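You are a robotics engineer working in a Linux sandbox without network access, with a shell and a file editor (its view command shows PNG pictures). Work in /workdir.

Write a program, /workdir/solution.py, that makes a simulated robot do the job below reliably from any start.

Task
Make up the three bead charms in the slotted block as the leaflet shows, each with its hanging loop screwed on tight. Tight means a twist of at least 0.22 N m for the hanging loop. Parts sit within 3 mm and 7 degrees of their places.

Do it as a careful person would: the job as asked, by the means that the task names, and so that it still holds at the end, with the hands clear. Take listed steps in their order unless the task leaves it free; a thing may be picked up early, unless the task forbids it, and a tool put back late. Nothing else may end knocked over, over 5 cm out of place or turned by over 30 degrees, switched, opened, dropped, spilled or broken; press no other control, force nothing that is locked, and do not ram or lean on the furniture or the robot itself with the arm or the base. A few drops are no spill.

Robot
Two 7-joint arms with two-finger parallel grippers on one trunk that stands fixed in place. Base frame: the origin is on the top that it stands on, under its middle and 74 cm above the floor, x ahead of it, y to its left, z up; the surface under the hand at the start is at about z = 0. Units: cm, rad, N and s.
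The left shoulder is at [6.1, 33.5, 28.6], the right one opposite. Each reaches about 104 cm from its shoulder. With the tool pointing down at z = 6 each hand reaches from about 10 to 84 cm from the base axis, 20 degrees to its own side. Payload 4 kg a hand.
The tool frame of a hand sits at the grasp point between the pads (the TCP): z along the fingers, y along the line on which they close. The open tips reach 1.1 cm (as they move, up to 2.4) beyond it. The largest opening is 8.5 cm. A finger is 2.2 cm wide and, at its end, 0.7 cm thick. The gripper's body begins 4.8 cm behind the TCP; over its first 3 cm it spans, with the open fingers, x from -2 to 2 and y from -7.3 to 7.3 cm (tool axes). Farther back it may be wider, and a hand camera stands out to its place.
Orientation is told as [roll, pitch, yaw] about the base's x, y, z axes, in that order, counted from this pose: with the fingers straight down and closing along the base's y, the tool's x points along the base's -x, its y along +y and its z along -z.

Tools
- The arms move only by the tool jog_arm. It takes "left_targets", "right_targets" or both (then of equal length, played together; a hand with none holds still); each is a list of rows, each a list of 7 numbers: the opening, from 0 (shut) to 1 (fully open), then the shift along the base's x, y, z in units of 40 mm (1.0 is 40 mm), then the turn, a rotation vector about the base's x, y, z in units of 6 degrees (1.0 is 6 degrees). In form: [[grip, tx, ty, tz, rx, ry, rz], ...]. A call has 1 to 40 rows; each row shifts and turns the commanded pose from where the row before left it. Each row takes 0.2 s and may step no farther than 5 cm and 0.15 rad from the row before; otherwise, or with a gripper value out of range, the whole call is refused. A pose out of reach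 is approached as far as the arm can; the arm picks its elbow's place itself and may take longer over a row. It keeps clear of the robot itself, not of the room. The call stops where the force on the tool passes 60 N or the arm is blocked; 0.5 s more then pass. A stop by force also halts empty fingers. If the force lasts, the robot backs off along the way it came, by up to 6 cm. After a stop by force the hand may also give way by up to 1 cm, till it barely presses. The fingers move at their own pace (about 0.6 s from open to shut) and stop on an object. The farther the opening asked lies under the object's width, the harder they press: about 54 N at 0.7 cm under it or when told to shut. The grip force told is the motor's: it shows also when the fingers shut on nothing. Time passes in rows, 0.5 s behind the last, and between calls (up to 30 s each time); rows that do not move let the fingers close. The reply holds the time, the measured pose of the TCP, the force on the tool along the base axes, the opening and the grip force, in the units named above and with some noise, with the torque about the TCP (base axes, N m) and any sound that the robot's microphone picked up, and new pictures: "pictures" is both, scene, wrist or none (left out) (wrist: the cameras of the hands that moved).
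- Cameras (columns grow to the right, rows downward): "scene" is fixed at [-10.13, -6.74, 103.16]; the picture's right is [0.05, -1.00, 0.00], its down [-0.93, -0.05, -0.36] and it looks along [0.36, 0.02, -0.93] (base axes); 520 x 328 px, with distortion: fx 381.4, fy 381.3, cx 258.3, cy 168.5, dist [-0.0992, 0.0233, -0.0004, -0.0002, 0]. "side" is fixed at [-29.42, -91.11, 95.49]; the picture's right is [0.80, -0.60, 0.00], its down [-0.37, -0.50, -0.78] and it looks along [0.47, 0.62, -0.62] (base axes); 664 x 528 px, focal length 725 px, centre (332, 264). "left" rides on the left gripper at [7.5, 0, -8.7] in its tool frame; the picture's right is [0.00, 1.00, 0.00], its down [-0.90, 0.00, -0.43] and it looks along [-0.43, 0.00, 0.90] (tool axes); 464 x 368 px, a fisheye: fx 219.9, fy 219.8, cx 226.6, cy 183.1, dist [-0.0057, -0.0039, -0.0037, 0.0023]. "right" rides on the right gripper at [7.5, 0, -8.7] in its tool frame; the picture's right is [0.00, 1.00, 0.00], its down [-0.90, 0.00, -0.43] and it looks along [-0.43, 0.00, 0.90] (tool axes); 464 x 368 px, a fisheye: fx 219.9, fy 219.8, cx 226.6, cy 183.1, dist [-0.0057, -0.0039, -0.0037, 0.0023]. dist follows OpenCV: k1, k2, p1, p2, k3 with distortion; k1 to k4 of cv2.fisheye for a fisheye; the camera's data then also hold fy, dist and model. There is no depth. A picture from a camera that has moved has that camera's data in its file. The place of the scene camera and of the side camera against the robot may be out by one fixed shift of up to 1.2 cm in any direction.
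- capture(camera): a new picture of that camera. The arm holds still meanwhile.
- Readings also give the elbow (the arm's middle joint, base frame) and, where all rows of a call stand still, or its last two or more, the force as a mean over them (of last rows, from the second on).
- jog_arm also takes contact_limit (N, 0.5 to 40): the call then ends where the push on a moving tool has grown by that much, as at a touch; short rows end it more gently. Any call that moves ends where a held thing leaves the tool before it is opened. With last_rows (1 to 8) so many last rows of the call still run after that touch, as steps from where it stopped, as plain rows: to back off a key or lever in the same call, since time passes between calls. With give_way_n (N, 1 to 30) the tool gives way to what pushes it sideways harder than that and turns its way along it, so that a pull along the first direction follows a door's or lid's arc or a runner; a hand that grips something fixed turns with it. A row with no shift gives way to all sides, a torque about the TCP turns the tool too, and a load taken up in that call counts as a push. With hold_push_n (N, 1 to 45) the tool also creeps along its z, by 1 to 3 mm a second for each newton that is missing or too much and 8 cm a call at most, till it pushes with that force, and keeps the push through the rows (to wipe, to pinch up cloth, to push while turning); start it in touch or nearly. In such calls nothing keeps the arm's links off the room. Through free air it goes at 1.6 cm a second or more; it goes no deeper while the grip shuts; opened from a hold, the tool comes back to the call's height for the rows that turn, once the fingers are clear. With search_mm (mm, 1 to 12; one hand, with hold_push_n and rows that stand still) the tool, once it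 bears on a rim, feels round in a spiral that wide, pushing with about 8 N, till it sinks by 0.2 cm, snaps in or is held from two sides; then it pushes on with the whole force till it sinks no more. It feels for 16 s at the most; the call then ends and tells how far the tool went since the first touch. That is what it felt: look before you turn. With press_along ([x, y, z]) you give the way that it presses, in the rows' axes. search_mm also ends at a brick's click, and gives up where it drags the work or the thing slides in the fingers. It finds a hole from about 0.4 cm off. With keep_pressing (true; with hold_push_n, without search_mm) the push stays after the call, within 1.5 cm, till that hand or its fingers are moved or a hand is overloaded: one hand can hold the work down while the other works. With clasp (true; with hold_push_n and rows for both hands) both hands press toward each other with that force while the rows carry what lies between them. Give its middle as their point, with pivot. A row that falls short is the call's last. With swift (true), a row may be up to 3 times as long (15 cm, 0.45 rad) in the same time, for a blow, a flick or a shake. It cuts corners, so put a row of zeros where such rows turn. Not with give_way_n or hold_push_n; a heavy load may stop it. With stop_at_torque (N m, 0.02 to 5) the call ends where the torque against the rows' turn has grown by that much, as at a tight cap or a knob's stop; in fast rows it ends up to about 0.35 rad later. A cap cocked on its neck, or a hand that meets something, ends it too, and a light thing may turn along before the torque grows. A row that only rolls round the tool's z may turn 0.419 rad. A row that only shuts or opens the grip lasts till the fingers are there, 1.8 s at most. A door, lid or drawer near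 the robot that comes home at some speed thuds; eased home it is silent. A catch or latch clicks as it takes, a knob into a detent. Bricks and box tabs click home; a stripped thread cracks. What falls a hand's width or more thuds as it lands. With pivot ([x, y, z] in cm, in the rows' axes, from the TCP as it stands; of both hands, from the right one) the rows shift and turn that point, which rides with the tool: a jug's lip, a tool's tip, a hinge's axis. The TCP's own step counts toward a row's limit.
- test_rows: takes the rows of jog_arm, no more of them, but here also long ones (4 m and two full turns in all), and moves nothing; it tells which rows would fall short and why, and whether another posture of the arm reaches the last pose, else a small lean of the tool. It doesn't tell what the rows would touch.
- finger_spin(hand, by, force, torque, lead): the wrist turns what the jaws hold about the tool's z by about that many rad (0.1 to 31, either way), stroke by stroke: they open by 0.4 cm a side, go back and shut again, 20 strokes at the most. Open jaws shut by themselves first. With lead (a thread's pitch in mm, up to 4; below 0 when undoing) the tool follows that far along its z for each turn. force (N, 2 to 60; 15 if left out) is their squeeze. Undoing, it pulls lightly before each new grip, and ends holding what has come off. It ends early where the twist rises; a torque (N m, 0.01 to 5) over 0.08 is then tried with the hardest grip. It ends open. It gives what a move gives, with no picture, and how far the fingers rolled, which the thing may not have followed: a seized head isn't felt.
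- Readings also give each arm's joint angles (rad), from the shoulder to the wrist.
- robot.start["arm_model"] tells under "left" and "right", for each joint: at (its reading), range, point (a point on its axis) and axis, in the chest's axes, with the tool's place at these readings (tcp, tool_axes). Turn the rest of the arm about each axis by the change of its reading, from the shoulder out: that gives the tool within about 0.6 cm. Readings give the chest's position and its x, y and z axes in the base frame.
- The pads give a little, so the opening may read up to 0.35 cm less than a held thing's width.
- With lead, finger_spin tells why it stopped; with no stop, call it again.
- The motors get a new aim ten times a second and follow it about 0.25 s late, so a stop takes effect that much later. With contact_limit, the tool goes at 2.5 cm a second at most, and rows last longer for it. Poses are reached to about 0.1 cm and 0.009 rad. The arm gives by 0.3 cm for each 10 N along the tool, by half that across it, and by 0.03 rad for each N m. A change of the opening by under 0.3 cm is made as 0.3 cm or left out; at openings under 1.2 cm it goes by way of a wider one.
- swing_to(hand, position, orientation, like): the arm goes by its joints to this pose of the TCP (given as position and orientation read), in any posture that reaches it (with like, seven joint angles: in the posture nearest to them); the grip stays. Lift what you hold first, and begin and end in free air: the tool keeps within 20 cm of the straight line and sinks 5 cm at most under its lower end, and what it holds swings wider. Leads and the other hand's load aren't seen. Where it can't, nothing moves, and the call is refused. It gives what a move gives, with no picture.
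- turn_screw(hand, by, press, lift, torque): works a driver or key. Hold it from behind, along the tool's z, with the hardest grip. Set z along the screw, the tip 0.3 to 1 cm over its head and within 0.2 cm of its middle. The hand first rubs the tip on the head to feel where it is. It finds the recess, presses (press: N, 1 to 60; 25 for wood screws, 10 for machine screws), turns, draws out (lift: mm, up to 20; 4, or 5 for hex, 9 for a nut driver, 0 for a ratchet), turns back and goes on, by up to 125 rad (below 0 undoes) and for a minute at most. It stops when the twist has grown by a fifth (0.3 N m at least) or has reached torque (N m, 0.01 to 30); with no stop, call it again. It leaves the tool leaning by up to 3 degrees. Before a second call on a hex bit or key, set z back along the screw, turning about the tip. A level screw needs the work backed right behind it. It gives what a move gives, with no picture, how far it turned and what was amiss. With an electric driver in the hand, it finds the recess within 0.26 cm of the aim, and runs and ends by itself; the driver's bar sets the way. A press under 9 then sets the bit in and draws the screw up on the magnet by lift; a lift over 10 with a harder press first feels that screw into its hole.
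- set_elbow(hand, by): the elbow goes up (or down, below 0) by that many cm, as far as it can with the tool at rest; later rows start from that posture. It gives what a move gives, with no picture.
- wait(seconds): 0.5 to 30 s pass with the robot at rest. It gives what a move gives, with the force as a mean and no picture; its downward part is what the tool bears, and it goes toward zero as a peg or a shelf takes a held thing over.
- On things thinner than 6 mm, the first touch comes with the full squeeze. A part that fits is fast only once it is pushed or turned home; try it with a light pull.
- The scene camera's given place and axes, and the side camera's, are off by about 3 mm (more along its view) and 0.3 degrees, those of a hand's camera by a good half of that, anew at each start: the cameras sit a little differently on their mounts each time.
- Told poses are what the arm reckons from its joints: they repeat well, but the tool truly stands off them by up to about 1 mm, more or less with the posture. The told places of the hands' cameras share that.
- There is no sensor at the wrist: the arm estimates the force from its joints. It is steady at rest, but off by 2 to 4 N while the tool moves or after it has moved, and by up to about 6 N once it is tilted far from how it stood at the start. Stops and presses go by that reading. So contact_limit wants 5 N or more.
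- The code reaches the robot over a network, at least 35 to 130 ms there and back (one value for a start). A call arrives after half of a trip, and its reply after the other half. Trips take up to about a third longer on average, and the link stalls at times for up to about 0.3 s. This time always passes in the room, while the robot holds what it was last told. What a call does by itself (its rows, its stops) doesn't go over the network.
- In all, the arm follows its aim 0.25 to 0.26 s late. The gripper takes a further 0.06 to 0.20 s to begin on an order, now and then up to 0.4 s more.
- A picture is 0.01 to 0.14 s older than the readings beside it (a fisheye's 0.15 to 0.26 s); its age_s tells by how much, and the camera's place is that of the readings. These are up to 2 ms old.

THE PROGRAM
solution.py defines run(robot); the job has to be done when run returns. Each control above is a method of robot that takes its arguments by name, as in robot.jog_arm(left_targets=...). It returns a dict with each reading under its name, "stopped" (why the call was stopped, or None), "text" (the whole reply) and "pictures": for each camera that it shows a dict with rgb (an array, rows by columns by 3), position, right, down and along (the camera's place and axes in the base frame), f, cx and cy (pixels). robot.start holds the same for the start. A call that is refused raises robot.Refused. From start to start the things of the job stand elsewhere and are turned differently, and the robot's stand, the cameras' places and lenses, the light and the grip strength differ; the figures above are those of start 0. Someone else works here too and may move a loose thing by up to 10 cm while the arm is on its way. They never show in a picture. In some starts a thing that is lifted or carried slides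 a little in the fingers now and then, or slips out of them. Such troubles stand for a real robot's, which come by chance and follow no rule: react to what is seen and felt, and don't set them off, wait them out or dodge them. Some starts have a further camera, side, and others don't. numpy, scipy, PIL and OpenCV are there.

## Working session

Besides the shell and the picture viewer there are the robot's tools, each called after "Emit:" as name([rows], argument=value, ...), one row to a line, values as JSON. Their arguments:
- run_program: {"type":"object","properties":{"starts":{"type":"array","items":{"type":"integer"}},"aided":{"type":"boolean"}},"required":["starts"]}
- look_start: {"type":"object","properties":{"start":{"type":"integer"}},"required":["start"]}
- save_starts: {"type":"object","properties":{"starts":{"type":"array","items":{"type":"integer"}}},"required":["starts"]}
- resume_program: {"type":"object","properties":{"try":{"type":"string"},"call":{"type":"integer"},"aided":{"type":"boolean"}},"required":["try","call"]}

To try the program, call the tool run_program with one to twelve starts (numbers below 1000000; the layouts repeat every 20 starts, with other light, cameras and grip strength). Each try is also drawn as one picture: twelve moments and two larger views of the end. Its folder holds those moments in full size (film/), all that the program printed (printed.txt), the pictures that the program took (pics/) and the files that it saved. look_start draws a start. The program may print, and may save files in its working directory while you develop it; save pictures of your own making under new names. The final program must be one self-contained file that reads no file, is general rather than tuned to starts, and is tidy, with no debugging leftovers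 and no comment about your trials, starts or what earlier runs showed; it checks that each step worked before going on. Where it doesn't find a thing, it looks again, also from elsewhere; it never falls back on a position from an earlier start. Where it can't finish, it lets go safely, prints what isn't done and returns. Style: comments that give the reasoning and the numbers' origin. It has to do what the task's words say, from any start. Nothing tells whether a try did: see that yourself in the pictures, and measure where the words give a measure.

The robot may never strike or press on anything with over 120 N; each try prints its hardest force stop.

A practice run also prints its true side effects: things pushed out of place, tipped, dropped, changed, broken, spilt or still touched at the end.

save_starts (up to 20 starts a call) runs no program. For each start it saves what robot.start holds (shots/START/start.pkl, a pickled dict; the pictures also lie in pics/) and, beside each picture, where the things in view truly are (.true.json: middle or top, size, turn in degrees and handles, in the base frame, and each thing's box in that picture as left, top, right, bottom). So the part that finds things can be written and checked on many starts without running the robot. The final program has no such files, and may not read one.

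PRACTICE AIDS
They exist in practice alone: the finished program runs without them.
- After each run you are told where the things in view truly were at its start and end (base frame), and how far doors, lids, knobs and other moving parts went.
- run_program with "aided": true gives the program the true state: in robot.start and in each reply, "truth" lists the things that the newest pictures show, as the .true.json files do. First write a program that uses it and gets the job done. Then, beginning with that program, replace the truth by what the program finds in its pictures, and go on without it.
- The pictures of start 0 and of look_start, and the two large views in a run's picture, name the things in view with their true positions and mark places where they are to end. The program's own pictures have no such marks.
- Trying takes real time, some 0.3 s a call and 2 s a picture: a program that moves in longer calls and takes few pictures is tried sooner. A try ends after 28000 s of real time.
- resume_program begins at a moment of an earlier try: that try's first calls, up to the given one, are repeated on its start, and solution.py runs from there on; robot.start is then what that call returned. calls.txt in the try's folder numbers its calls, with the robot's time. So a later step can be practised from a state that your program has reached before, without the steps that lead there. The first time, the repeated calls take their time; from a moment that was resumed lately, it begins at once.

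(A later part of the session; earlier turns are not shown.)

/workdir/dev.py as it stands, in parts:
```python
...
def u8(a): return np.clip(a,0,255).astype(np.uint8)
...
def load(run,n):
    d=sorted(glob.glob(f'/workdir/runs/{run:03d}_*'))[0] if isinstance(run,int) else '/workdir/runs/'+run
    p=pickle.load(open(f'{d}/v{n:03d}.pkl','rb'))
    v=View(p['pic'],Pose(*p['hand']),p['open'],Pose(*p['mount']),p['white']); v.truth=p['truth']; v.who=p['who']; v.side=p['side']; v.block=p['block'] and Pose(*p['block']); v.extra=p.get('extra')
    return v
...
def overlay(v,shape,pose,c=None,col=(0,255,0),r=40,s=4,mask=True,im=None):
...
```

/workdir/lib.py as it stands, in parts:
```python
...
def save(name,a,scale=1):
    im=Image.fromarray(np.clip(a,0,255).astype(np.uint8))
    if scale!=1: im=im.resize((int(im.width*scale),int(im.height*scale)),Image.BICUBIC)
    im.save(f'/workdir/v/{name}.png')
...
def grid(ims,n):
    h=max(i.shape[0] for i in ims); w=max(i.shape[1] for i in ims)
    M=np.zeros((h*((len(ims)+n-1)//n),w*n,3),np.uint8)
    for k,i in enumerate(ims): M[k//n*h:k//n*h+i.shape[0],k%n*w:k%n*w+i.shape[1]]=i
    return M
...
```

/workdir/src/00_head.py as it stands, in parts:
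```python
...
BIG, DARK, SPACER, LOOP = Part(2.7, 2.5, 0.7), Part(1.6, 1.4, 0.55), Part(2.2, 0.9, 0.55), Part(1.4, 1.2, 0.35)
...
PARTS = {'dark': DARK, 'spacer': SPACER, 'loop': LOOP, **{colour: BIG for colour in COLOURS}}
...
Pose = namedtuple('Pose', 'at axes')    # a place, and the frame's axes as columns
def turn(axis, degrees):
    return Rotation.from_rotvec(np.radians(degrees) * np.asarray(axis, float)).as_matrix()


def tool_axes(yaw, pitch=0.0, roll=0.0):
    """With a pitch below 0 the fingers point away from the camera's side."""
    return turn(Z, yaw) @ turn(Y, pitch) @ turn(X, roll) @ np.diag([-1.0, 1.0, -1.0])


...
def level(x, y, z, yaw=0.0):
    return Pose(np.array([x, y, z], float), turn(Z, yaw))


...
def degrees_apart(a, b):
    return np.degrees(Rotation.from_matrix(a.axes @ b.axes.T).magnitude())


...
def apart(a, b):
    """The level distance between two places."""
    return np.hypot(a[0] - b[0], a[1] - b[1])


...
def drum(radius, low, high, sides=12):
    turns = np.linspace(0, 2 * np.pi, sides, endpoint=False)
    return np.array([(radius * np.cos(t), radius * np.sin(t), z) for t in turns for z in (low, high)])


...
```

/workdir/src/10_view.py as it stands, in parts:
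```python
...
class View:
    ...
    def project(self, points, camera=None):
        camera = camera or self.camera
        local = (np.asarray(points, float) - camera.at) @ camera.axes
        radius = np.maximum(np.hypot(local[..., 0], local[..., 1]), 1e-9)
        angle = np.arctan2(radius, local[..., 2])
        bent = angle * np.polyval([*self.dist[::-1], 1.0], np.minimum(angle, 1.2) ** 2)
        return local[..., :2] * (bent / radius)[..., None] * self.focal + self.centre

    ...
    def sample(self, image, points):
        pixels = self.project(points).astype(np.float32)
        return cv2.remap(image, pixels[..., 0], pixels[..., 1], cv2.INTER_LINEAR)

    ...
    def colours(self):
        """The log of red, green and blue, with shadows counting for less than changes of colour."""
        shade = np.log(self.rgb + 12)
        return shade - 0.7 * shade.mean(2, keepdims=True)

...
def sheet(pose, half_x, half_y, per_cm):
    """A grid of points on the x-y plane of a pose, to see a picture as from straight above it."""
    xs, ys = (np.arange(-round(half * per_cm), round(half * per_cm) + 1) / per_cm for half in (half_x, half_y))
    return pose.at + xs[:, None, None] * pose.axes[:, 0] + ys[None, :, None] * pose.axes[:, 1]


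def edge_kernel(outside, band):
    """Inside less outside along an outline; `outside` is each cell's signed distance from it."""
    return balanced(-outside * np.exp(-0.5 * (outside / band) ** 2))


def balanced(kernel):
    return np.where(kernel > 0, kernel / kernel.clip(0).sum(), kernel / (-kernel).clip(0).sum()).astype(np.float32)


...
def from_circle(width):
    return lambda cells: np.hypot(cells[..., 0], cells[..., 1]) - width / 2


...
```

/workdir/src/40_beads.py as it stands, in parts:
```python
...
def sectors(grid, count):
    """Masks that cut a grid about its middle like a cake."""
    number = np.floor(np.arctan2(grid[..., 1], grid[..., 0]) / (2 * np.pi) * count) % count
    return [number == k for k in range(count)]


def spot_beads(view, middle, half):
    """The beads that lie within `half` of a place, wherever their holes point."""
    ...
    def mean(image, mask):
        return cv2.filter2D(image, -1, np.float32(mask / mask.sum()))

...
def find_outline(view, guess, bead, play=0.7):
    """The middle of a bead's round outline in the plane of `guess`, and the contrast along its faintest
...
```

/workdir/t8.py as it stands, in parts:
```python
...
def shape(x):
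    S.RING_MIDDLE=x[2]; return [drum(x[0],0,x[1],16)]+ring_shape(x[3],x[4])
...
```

View /workdir/runs/029_start15/film.png

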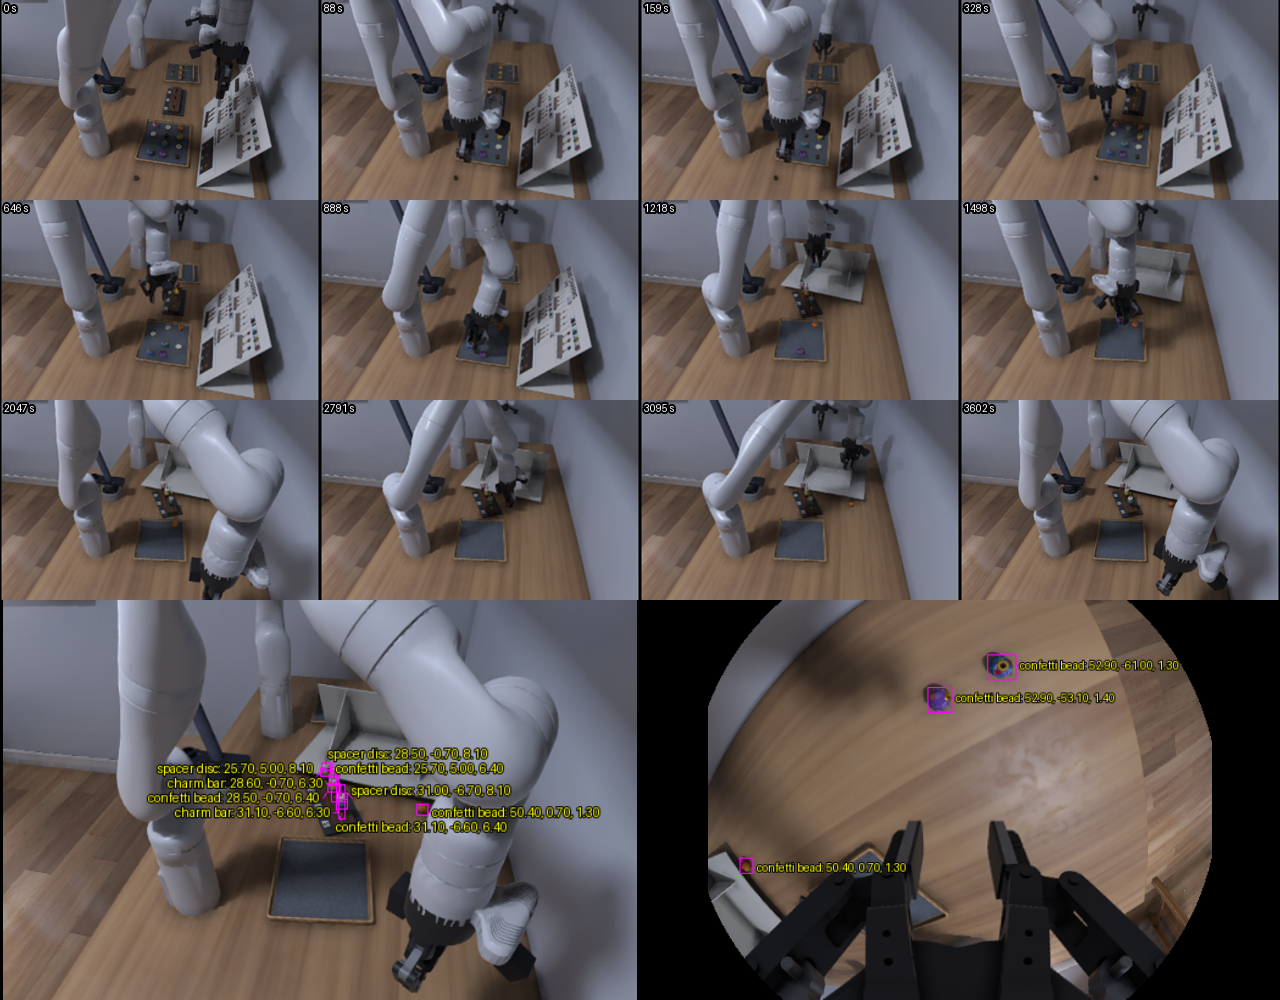

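View /workdir/runs/029_start18/film.png

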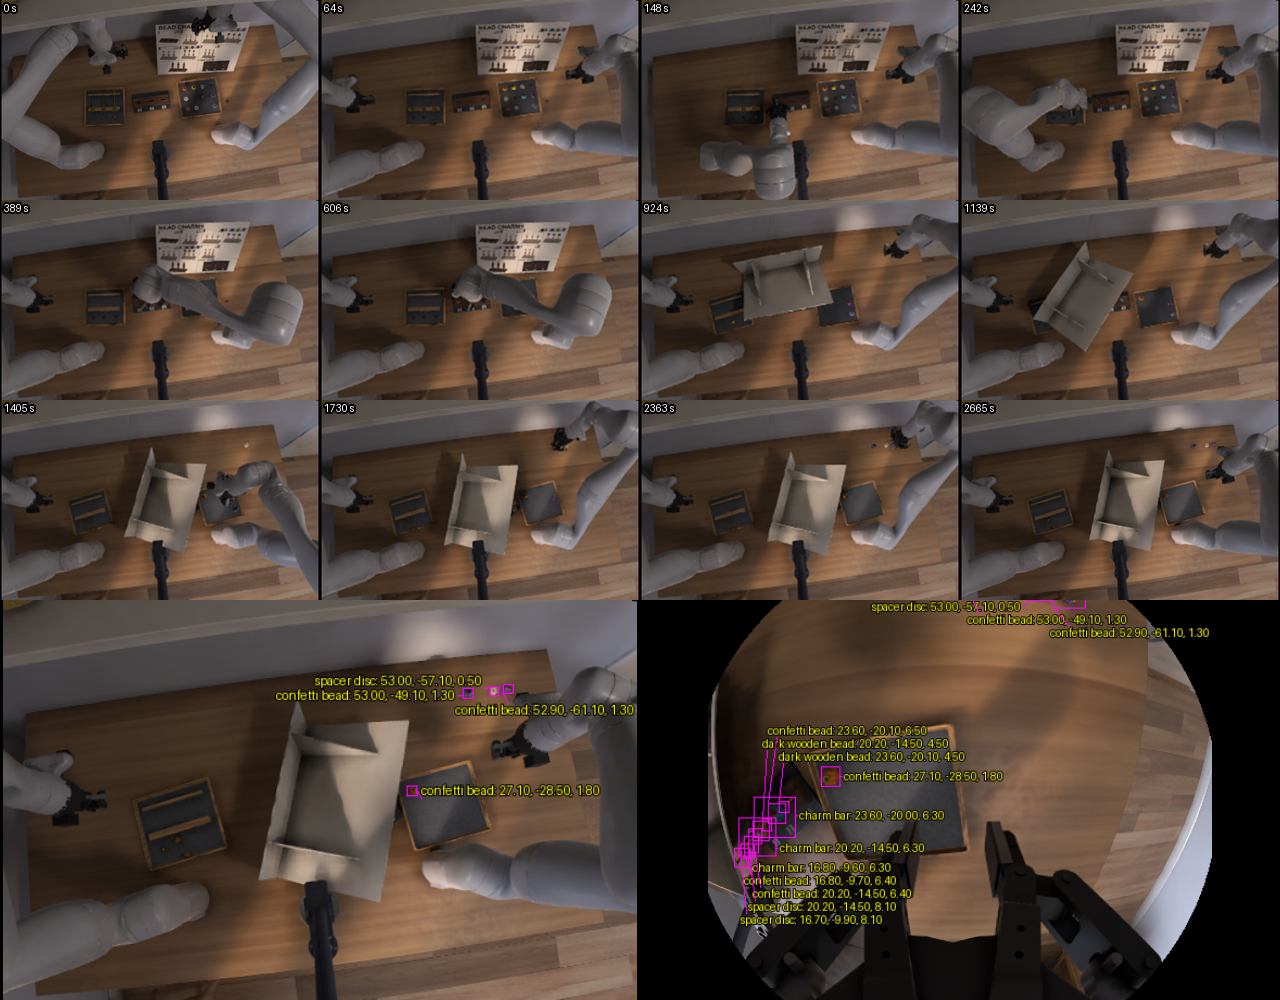

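```bash
cd /workdir && ls runs/029_start4/film; cat > ends.py <<'E'
# first and last film frame of each try of a run, overlaid: what has moved shows in colour
import sys,glob,numpy as np,cv2
from PIL import Image
from lib import save,grid
ims=[]
for d in [d for r in sys.argv[1:] for d in sorted(glob.glob(f'runs/{r}*'))]:
    f=sorted(glob.glob(d+'/film/*'));
    fr=[np.array(Image.open(x).convert('L')) for x in f]
    same=[a for a in fr if a.shape==fr[0].shape][:12]
    a,b=same[0],same[-1]; im=np.dstack([a,b,b]); im=cv2.resize(im,(400,int(400*a.shape[0]/a.shape[1])),interpolation=cv2.INTER_AREA)
    cv2.putText(im,d[5:],(4,14),0,.5,(255,255,0),1); ims.append(im)
save('a',grid(ims,4))
E
python3 ends.py 029 028
```

```text
00_0s.png
01_58s.png
02_96s.png
03_179s.png
04_249s.png
05_391s.png
06_538s.png
07_778s.png
08_914s.png
09_1127s.png
10_1322s.png
11_1583s.png
```

View /workdir/v/a.png

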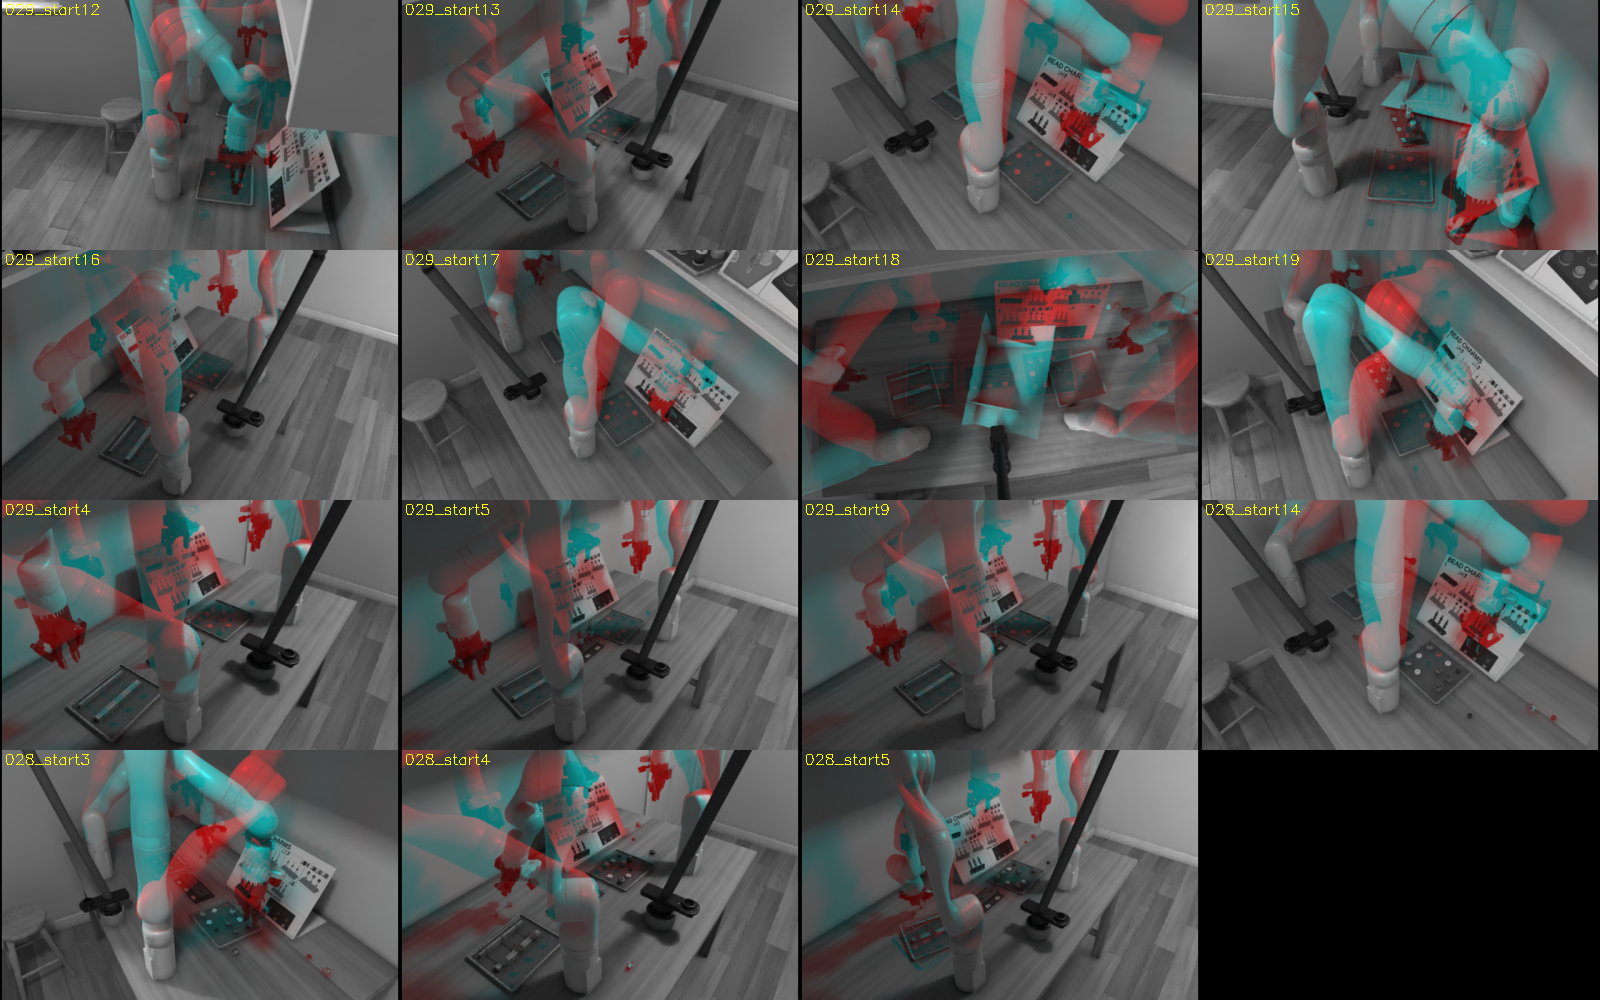

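```bash
cd /workdir && for s in 5 9 12 14; do echo "-- $s"; grep -B7 -A4 'since the first touch' runs/029_start$s/log.txt | grep -E 'hold|CONTACT|touch|look stand_bar |LEAN' | sed -E 's/ q\[[^]]*\]//' | cut -c1-260; done; cat > t49.py <<'E'
from dev import *
v=load('029_start15',70)
im=overlay(v,[drum(1.35,0,0.01,24)],level(27.5,-31.76,1.55),np.array([27.2,-32,1.55]),r=50,s=5)
im2=u8(cv2.resize((v.colours()-v.colours().mean((0,1)))*200+128,None,fx=1,fy=1))
u=np.round(v.project(np.array([27.2,-32,1.55]))).astype(int)
save('a',grid([im,cv2.resize(im2[max(0,u[1]-50):u[1]+50,u[0]-50:u[0]+50],None,fx=5,fy=5)],2))
for c in ((27,-32.2),(27.5,-31.76)): print(find_outline(v,level(*c,1.55),BIG,0.1))
print(spot_beads(v,np.array([27,-32,0]),2.5))
E
python3 t49.py
```

```text
-- 5
[206s v17] hold true-est [-0.03  0.06 -0.09] tilt 2 yaw -95.0
[207s v18] look stand_bar/check_hold l [26.59  0.94 10.55] [  0. -45.   0.] F[ 0.4 -0.1 -0.1] o0.36
[207s v18]    fit check_hold <[28.94  0.84  3.92] z[-0.19, -0.0, 0.98] h-0> 0.85 547.43 moved [ 1.22 -0.11 -0.56]
[212s v18]    ! stand_bar/feel/send l [26.62  1.07  8.76] [  1. -45.  -0.] F[-1.3  0.7  1.8] o0.36 stopped in row 6 (left hand): CONTACT
[213s v18]    ! stand_bar/feel/send l [26.59  1.06  8.72] [  1. -45.  -0.] F[-2.4  0.8  1.3] o0.36 stopped in row 4 (left hand): CONTACT
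[232s v18]    ! stand_bar/send l [26.69  0.93  6.92] [ -4. -45.   2.] F[-1.1 -0.7  6.3] o0.36 the left tool went since the first touch: [0.17, -0.17, -0.02]
[236s v19] look stand_bar l [23.75  0.96  9.48] [  2. -45.  -0.] F[ 0.6 -1.  -0.3] o2.0
-- 9
[218s v18] hold true-est [0.13 0.14 0.  ] tilt 0 yaw -90.0
[219s v19] look stand_bar/check_hold l [26.58  6.03 10.7 ] [ -1. -45.  -0.] F[-0.7  2.3 -1.3] o0.36
[219s v19]    fit check_hold <[28.75  5.96  4.13] z[-0.14, -0.0, 0.99] h-0> 0.91 543.85 moved [ 1.05 -0.08 -0.51]
[223s v19]    ! stand_bar/feel/send l [26.55  5.94  8.72] [ -1. -45.  -0.] F[-2.2  2.6  0.6] o0.36 stopped in row 6 (left hand): CONTACT
[224s v19]    ! stand_bar/feel/send l [26.54  5.93  8.72] [ -0. -45.  -0.] F[-2.1  2.4 -0.3] o0.36 stopped in row 3 (left hand): CONTACT
[229s v19]    ! stand_bar/send l [26.3   5.82  6.89] [ -1. -46.  -0.] F[-1.9  0.7 -0.3] o0.36 the left tool went since the first touch: [-0.27, -0.12, -1.81] | stopped in row 5 (left hand): it sank and bears again, or is held from two sides; the commanded pose
[234s v20] look stand_bar l [23.73  6.09  9.71] [ -0. -45.  -1.] F[-0.2  0.4 -0.2] o2.02
[234s v20] LEAN [-0.52  0.   -0.  ]
-- 12
[143s v12] hold true-est [ 0.23  0.11 -0.05] tilt 1 yaw -91.0
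[144s v13] look stand_bar/check_hold l [26.67  7.4  10.72] [  1. -45.   0.] F[0.  1.7 2.7] o0.36
[144s v13]    fit check_hold <[28.88  7.54  4.04] z[-0.17, 0.0, 0.99] h-1> 0.84 413.93 moved [ 1.1   0.07 -0.55]
[149s v13]    ! stand_bar/feel/send l [26.52  7.41  8.78] [  2. -45.  -0.] F[0.3 1.5 2.5] o0.36 stopped in row 6 (left hand): CONTACT
[151s v13]    ! stand_bar/feel/send l [26.48  7.34  8.38] [  1. -45.  -0.] F[-2.6  1.7  2.8] o0.36 stopped in row 6 (left hand): CONTACT
[170s v13]    ! stand_bar/send l [26.65  7.57  6.97] [  6. -46.  -2.] F[-2.1  0.1  9.7] o0.36 the left tool went since the first touch: [0.19, 0.22, -0.03]
[174s v14] look stand_bar l [23.79  7.56  9.44] [  0. -45.   1.] F[0.8 2.1 0.5] o2.01
[221s v17] hold true-est [ 0.15  0.17 -0.09] tilt 2 yaw -87.0
[222s v18] look stand_bar/check_hold l [26.52  0.96 10.63] [ -1. -45.   0.] F[-0.9  1.4  2.2] o0.36
[222s v18]    fit check_hold <[29.22  0.82  3.77] z[-0.18, -0.0, 0.98] h-1> 0.84 379.39 moved [ 1.57 -0.14 -0.79]
[227s v18]    ! stand_bar/feel/send l [26.47  0.95  8.75] [ -0. -45.  -0.] F[-1.3  1.1  1.8] o0.36 stopped in row 6 (left hand): CONTACT
[229s v18]    ! stand_bar/feel/send l [26.47  0.95  8.75] [ -0. -45.  -0.] F[-1.3  1.2  2.2] o0.36 stopped in row 3 (left hand): CONTACT
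[234s v18]    ! stand_bar/send l [26.23  0.91  6.93] [ -1. -46.   0.] F[-0.2  2.2  4.3] o0.36 the left tool went since the first touch: [-0.23, -0.04, -1.82] | stopped in row 5 (left hand): it sank and bears again, or is held from two sides; the commanded pose
[238s v19] look stand_bar l [23.72  1.03  9.79] [ -1. -44.   0.] F[1.4 2.1 1. ] o2.01
-- 14
[266s v23] hold true-est [-0.09 -0.06 -0.09] tilt 2 yaw -86.0
[267s v24] look stand_bar/check_hold l [ 26.58 -15.53  10.63] [ -0. -45.  -0.] F[ 0.6  0.9 -2.4] o0.35
[267s v24]    fit check_hold <[ 28.71 -15.58   4.02] z[-0.1, -0.0, 1.0] h-0> 0.87 640.49 moved [ 1.03 -0.07 -0.5 ]
[272s v24]    ! stand_bar/feel/send l [ 26.58 -15.44   8.75] [ -1. -46.   0.] F[-0.7  2.2 -1.1] o0.35 stopped in row 8 (left hand): CONTACT
[273s v24]    ! stand_bar/feel/send l [ 26.59 -15.43   8.75] [ -0. -45.  -1.] F[-0.8  2.4 -1. ] o0.35 stopped in row 4 (left hand): CONTACT
[278s v24]    ! stand_bar/send l [ 26.36 -15.42   6.93] [ -0. -46.  -1.] F[-1.3  1.   0.5] o0.35 the left tool went since the first touch: [-0.26, 0.03, -1.82] | stopped in row 5 (left hand): it sank and bears again, or is held from two sides; the commanded po
[282s v25] look stand_bar l [ 23.73 -15.43   9.76] [ -0. -45.  -1.] F[-1.2  1.1 -1.3] o2.0
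(array([ 27.05, -32.15,   1.55]), np.float32(0.18260922))
(array([ 27.5 , -31.76,   1.55]), np.float32(0.15645386))
[Sighting(at=array([ 27.  , -32.12,   1.3 ]), name='blue', strength=3.4625983238220215)]
```

View /workdir/v/a.png

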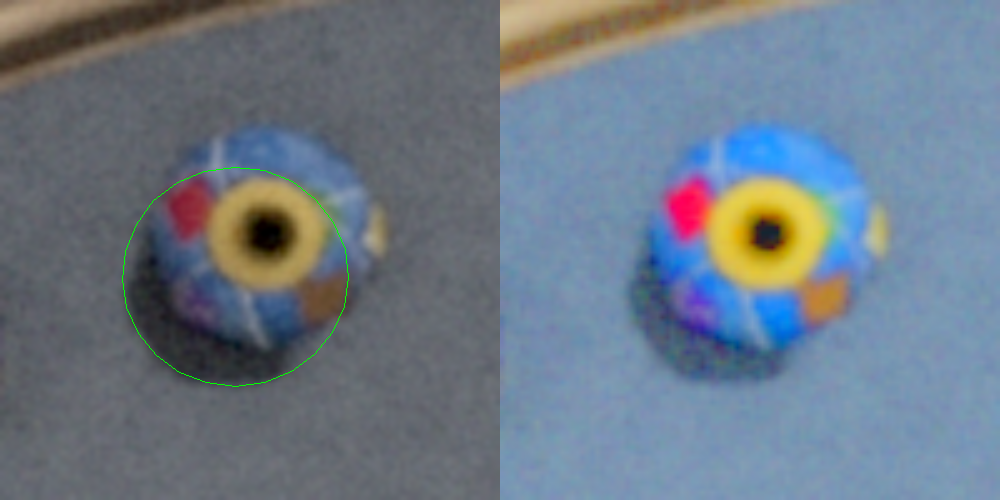

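```bash
cd /workdir && cat > t52.py <<'E'
from dev import *
import re,glob
# forward kinematics against logged states
def fk(q,sign):
    upper=turn(Z,-sign*q[0])@turn(Y,q[1]); fore=upper@turn(Z,S3*sign*q[2])@turn(Y,q[3])
    axes=fore@turn(Z,sign*q[4])@turn(Y,q[5])@turn(Z,sign*q[6]+180)
    return Pose(np.array([6,33*sign,28.6])+42.1*upper[:,2]+31.4*fore[:,2]+31*axes[:,2],axes)
L=[l for f in glob.glob('runs/029_start1[25]/log.txt') for l in open(f)]
for S3 in (1,-1):
    e=[]
    for l in L:
        m=re.search(r' ([lr]) \[([^]]*)\] \[([^]]*)\] q\[([^]]*)\]',l)
        if m:
            at,an,q=(np.array(x.split(),float) for x in m.groups()[1:]); p=fk(q,1 if m[1]=='l' else -1)
            e.append((np.linalg.norm(p.at-at),degrees_apart(p,Pose(at,tool_axes(*an)))))
    print(S3,np.percentile(e,[50,95,100],axis=0).T)
E
python3 t52.py
cat > t53.py <<'E'
from dev import *
import glob,os,re
out=[]
for d in sorted(glob.glob('runs/02[6789]_*')):
    run=os.path.basename(d); name=None; names={}
    for l in open(d+'/log.txt'):
        m=re.search(r'===== ([a-z]+)',l)
        if m: name=m[1]
        m=re.search(r'v(\d+)\] look find/examine_bead/view_down',l)
        if m: names[int(m[1])]=name
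    if run in('029_start15','029_start18'): names={n:v for n,v in names.items() if n<80}
    for n,name in names.items():
        v=load(run,n)
        if not v.truth: continue
        seen=[s for s in spot_beads(v,v.camera.at*(1,1,0),2.5) if s.name==name]
        if not seen: continue
        bead=PARTS[name]; rough=level(*seen[0].at[:2],.3+bead.height/2)
        T=[t for t in v.truth if apart(t['centre'],rough.at)<1.2 and t['centre'][2]<3.5]
        per_cm,half,play=20,bead.width/2+.3,.7
        g=sheet(level(0,0,0),half,half,per_cm); kernel=edge_kernel(from_circle(bead.width)(g),.08)
        ch=cv2.split(v.sample(v.colours(),sheet(rough,half+play,half+play,per_cm)))
        edges=np.array([np.linalg.norm([cv2.matchTemplate(c,balanced(kernel*s),cv2.TM_CCORR) for c in ch],axis=0) for s in sectors(g,12)])
        out.append((run,n,name,rough.at,T[0]['centre'] if T else None,T[0]['tilt'] if T else None,edges))
pickle.dump(out,open('edges.pkl','wb')); print(len(out))
E
time python3 t53.py; python3 - <<'E'
import pickle,numpy as np,collections
o=pickle.load(open('/workdir/col.pkl','rb')); print(len(o))
D=collections.defaultdict(list)
for r in o:
    if r[3]=='true': D[r[6],r[2],'table' if r[4][2]<1.6 else 'tray'].append(r[7])
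for k in sorted(D,key=str): print(k,len(D[k]),np.percentile(D[k],[0,5,50]).round(2))
print([r for r in o if r[3]=='true' and r[7]<1][:20])
F=collections.Counter((r[6],r[7]>1) for r in o if r[3]=='false'); print(F); print([(r[0],r[1],r[4],r[6],round(r[7],1)) for r in o if r[3]=='false' and r[7]>1][:14])
E
```

```text
1 [[0.5  0.95 1.43]
 [0.76 1.41 1.96]]
-1 [[ 3.15 38.81 60.87]
 [ 4.4  56.57 84.98]]
342
1539
('blue', 14, 'table') 4 [1.14 1.19 1.45]
('blue', 14, 'tray') 143 [2.44 2.6  2.99]
('blue', 2.5, 'table') 1 [2.15 2.15 2.15]
('blue', 2.5, 'tray') 11 [3.24 3.27 3.39]
('orange', 14, 'table') 6 [1.36 1.39 1.49]
('orange', 14, 'tray') 129 [1.07 1.24 1.65]
('orange', 2.5, 'table') 6 [1.39 1.39 1.51]
('orange', 2.5, 'tray') 17 [1.43 1.48 1.65]
('pink', 14, 'tray') 123 [1.98 2.07 2.21]
('pink', 2.5, 'tray') 14 [2.28 2.3  2.39]
('purple', 14, 'table') 4 [2.69 2.76 3.45]
('purple', 14, 'tray') 183 [2.9  3.04 3.34]
('purple', 2.5, 'table') 4 [2.89 2.95 3.31]
('purple', 2.5, 'tray') 15 [3.28 3.37 3.57]
('teal', 14, 'tray') 131 [1.91 2.5  2.92]
('teal', 2.5, 'tray') 14 [2.96 3.02 3.3 ]
('yellow', 14, 'table') 6 [1.24 1.26 1.34]
('yellow', 14, 'tray') 103 [1.4  1.61 1.74]
('yellow', 2.5, 'table') 1 [1.5 1.5 1.5]
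('yellow', 2.5, 'tray') 14 [1.63 1.65 1.77]
[]
Counter({('yellow', True): 446, ('yellow', False): 153, ('blue', False): 4, ('orange', False): 2, ('purple', False): 2, ('teal', True): 2, ('purple', True): 1})
[('026_start0', 10, [28.0, 20.2, 1.3], 'yellow', 1.5), ('026_start0', 10, [27.9, 26.4, 1.3], 'yellow', 1.5), ('026_start0', 10, [27.7, 32.5, 1.3], 'yellow', 1.4), ('026_start0', 15, [27.9, 20.2, 1.3], 'yellow', 1.5), ('026_start0', 15, [27.8, 32.5, 1.3], 'yellow', 1.3), ('026_start0', 20, [28.0, 20.1, 1.3], 'yellow', 1.5), ('026_start1', 9, [31.3, 8.9, 1.3], 'yellow', 1.7), ('026_start1', 9, [30.5, 21.2, 1.3], 'yellow', 1.4), ('026_start1', 9, [31.0, 15.2, 1.3], 'yellow', 1.4), ('026_start1', 14, [31.3, 9.0, 1.3], 'yellow', 1.7), ('026_start1', 14, [30.5, 21.2, 1.3], 'yellow', 1.4), ('026_start1', 19, [31.3, 8.9, 1.3], 'yellow', 1.7), ('026_start10', 9, [31.4, 9.9, 1.3], 'yellow', 1.3), ('026_start10', 9, [31.3, 16.1, 1.3], 'yellow', 1.2)]
real	0m36.964s
user	0m35.852s
sys	0m0.894s
```

```bash
cd /workdir && python3 - <<'E'
import pickle,numpy as np,collections
np.set_printoptions(suppress=True,precision=2,linewidth=200)
o=pickle.load(open('col.pkl','rb'))
print(collections.Counter((r[0],) for r in o if r[3]=='false' and r[7]>1 and r[6]=='yellow' and r[1]>30 and not r[0].startswith('028')))
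print([(r[0],r[1],r[4],r[6],round(r[7],1)) for r in o if r[3]=='false' and r[6]!='yellow'])
E_=pickle.load(open('edges.pkl','rb'))
for label,f in dict(sqrt=lambda e:np.sqrt(e).sum(0),cap3=lambda e:np.sqrt(np.minimum(e,.3)).sum(0),cap4=lambda e:np.sqrt(np.minimum(e,.4)).sum(0),log=lambda e:np.log(e+.03).sum(0),tanh=lambda e:np.tanh(e/.25).sum(0),tanh15=lambda e:np.tanh(e/.15).sum(0)).items():
    D=collections.defaultdict(list); neg=[]
    for run,n,name,rough,c,tilt,e in E_:
        i,j=np.unravel_index(f(e).argmax(),e.shape[1:]); at=rough[:2]+(np.array([i,j])-(e.shape[1]-1)/2)/20
        r=np.sort(e[:,i,j])[1]
        if c is None: neg.append(round(float(r),2))
        else: D[name if name in('dark','spacer') else 'big'].append((np.hypot(*(at-c[:2])),r))
    print(label,{k:(len(v),np.percentile(np.array(v)[:,0],[50,95,100]),np.sort(np.array(v)[:,1])[:3]) for k,v in D.items()},sorted(neg)[-4:])
print('blob',{k:np.percentile([np.hypot(*(r[3][:2]-r[4][:2])) for r in E_ if r[4] and r[2]==k],[50,100]) for k in('blue','pink','teal','yellow','orange','purple','dark','spacer')})
E
```

```text
Counter({('027_start4',): 89, ('026_start8',): 24, ('027_start5',): 23, ('027_start12',): 22, ('027_start9',): 16, ('027_start13',): 12})
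[('026_start8', 69, [26.2, -23.1, 1.3], 'purple', 1.9), ('026_start8', 93, [19.7, -23.3, 1.3], 'blue', 0.6), ('026_start8', 96, [19.7, -23.1, 1.3], 'blue', 0.8), ('026_start8', 100, [29.2, 4.8, 1.3], 'orange', 0.8), ('026_start8', 137, [29.2, 4.7, 1.3], 'orange', 0.7), ('027_start4', 103, [27.2, -24.3, 1.3], 'purple', 0.5), ('027_start4', 143, [27.0, -24.3, 1.3], 'purple', 0.6), ('027_start8', 41, [19.6, -23.3, 1.3], 'blue', 0.6), ('028_start14', 42, [26.5, -36.0, 1.3], 'teal', 2.0), ('028_start14', 74, [26.5, -35.9, 1.3], 'teal', 1.7), ('028_start14', 106, [27.4, -40.0, 1.3], 'blue', 0.7)]
sqrt {'dark': (90, array([0.06, 0.49, 0.64]), array([0.04, 0.04, 0.05])), 'big': (160, array([0.05, 0.12, 0.66]), array([0.09, 0.11, 0.12])), 'spacer': (75, array([0.05, 0.1 , 0.11]), array([0.22, 0.26, 0.27]))} [0.08, 0.08, 0.11, 0.11]
cap3 {'dark': (90, array([0.06, 0.49, 0.59]), array([0.04, 0.04, 0.05])), 'big': (160, array([0.07, 0.16, 0.66]), array([0.09, 0.11, 0.11])), 'spacer': (75, array([0.05, 0.12, 0.14]), array([0.28, 0.28, 0.28]))} [0.13, 0.14, 0.14, 0.15]
cap4 {'dark': (90, array([0.06, 0.49, 0.64]), array([0.04, 0.04, 0.05])), 'big': (160, array([0.06, 0.14, 0.66]), array([0.09, 0.11, 0.11])), 'spacer': (75, array([0.05, 0.09, 0.14]), array([0.27, 0.28, 0.28]))} [0.11, 0.11, 0.11, 0.14]
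log {'dark': (90, array([0.06, 0.49, 0.64]), array([0.04, 0.04, 0.05])), 'big': (160, array([0.05, 0.11, 0.66]), array([0.09, 0.11, 0.13])), 'spacer': (75, array([0.05, 0.09, 0.14]), array([0.26, 0.27, 0.27]))} [0.09, 0.1, 0.11, 0.11]
tanh {'dark': (90, array([0.06, 0.49, 0.64]), array([0.04, 0.04, 0.05])), 'big': (160, array([0.05, 0.11, 0.66]), array([0.09, 0.11, 0.13])), 'spacer': (75, array([0.05, 0.09, 0.14]), array([0.27, 0.28, 0.28]))} [0.1, 0.11, 0.14, 0.14]
tanh15 {'dark': (90, array([0.06, 0.49, 0.6 ]), array([0.04, 0.04, 0.05])), 'big': (160, array([0.06, 0.12, 0.16]), array([0.11, 0.11, 0.13])), 'spacer': (75, array([0.05, 0.09, 0.14]), array([0.28, 0.28, 0.28]))} [0.14, 0.15, 0.16, 0.16]
blob {'blue': array([0.06, 0.17]), 'pink': array([0.07, 0.14]), 'teal': array([0.1 , 0.16]), 'yellow': array([0.07, 0.19]), 'orange': array([0.07, 0.18]), 'purple': array([0.07, 0.19]), 'dark': array([0.08, 0.2 ]), 'spacer': array([0.08, 0.19])}
```

```bash
cd /workdir && python3 - <<'E'
import pickle,numpy as np,collections
np.set_printoptions(suppress=True,precision=2,linewidth=200)
E_=pickle.load(open('edges.pkl','rb'))
for k in (6,7):
  D=collections.defaultdict(list); neg=[]; low=[]
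  for run,n,name,rough,c,tilt,e in E_:
    e=e[:,14-k:15+k,14-k:15+k]
    i,j=np.unravel_index(np.sqrt(e).sum(0).argmax(),e.shape[1:]); sh=(np.array([i,j])-k)/20; at=rough[:2]+sh
    r=round(float(np.sort(e[:,i,j])[1]),2)
    if c is None: neg.append((run[1:3]+run[9:],n,name,r))
    else:
        D[name if name in('dark','spacer') else 'big'].append((np.hypot(*(at-c[:2])),r))
        if r<.15 or np.hypot(*(at-c[:2]))>.2: low.append((run[1:3]+'_'+run[9:],n,name,c[2],tilt,r,round(float(np.hypot(*sh)),2),round(float(np.hypot(*(at-c[:2]))),2)))
  print(k,{k:np.percentile(np.array(v)[:,0],[50,95,100]) for k,v in D.items()})
print(neg); print(low)
E
```

```text
6 {'dark': array([0.05, 0.11, 0.52]), 'big': array([0.05, 0.11, 0.16]), 'spacer': array([0.05, 0.1 , 0.11])}
7 {'dark': array([0.05, 0.12, 0.51]), 'big': array([0.05, 0.11, 0.16]), 'spacer': array([0.05, 0.1 , 0.11])}
[('2814', 47, 'yellow', 0.08), ('2814', 51, 'yellow', 0.08), ('2814', 52, 'yellow', 0.08), ('2814', 53, 'yellow', 0.11), ('2814', 61, 'yellow', 0.04), ('2814', 64, 'yellow', 0.04), ('2814', 66, 'yellow', 0.06), ('2814', 68, 'yellow', 0.04), ('2814', 72, 'yellow', 0.08), ('2814', 73, 'yellow', 0.08), ('2814', 90, 'yellow', 0.05), ('2814', 93, 'yellow', 0.05), ('2814', 96, 'yellow', 0.03), ('2814', 98, 'yellow', 0.07), ('2814', 101, 'yellow', 0.07), ('2814', 102, 'yellow', 0.11), ('2915', 35, 'dark', 0.02)]
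[('26_0', 64, 'blue', 1.8, 0, 0.11, 0.05, 0.04), ('26_8', 88, 'dark', 0.7, 0, 0.08, 0.16, 0.04), ('26_8', 94, 'dark', 0.7, 0, 0.05, 0.0, 0.04), ('26_8', 101, 'dark', 0.7, 0, 0.06, 0.49, 0.51), ('26_8', 112, 'dark', 0.7, 0, 0.05, 0.18, 0.05), ('26_8', 129, 'dark', 0.7, 0, 0.06, 0.05, 0.02), ('26_8', 136, 'dark', 0.7, 0, 0.05, 0.1, 0.05), ('26_8', 138, 'dark', 0.7, 0, 0.09, 0.38, 0.45), ('26_8', 149, 'dark', 0.7, 0, 0.06, 0.49, 0.46), ('27_11', 34, 'dark', 1.2, 0, 0.14, 0.0, 0.08), ('27_11', 63, 'blue', 1.8, 0, 0.12, 0.05, 0.04), ('27_5', 70, 'teal', 1.8, 0, 0.13, 0.05, 0.1), ('27_7', 66, 'blue', 1.8, 0, 0.13, 0.11, 0.16), ('27_8', 34, 'dark', 0.7, 0, 0.05, 0.1, 0.02), ('27_8', 37, 'dark', 0.7, 0, 0.13, 0.11, 0.07), ('28_14', 31, 'yellow', 1.3, 43, 0.13, 0.0, 0.01), ('28_5', 35, 'purple', 1.3, 138, 0.09, 0.11, 0.09), ('28_5', 38, 'purple', 1.3, 138, 0.13, 0.07, 0.14), ('29_14', 38, 'dark', 0.7, 0, 0.04, 0.05, 0.06), ('29_15', 42, 'dark', 0.7, 0, 0.11, 0.05, 0.06), ('29_18', 37, 'dark', 0.7, 0, 0.13, 0.11, 0.1), ('29_5', 39, 'dark', 0.7, 0, 0.14, 0.07, 0.06), ('29_9', 39, 'dark', 0.7, 0, 0.11, 0.07, 0.01)]
```

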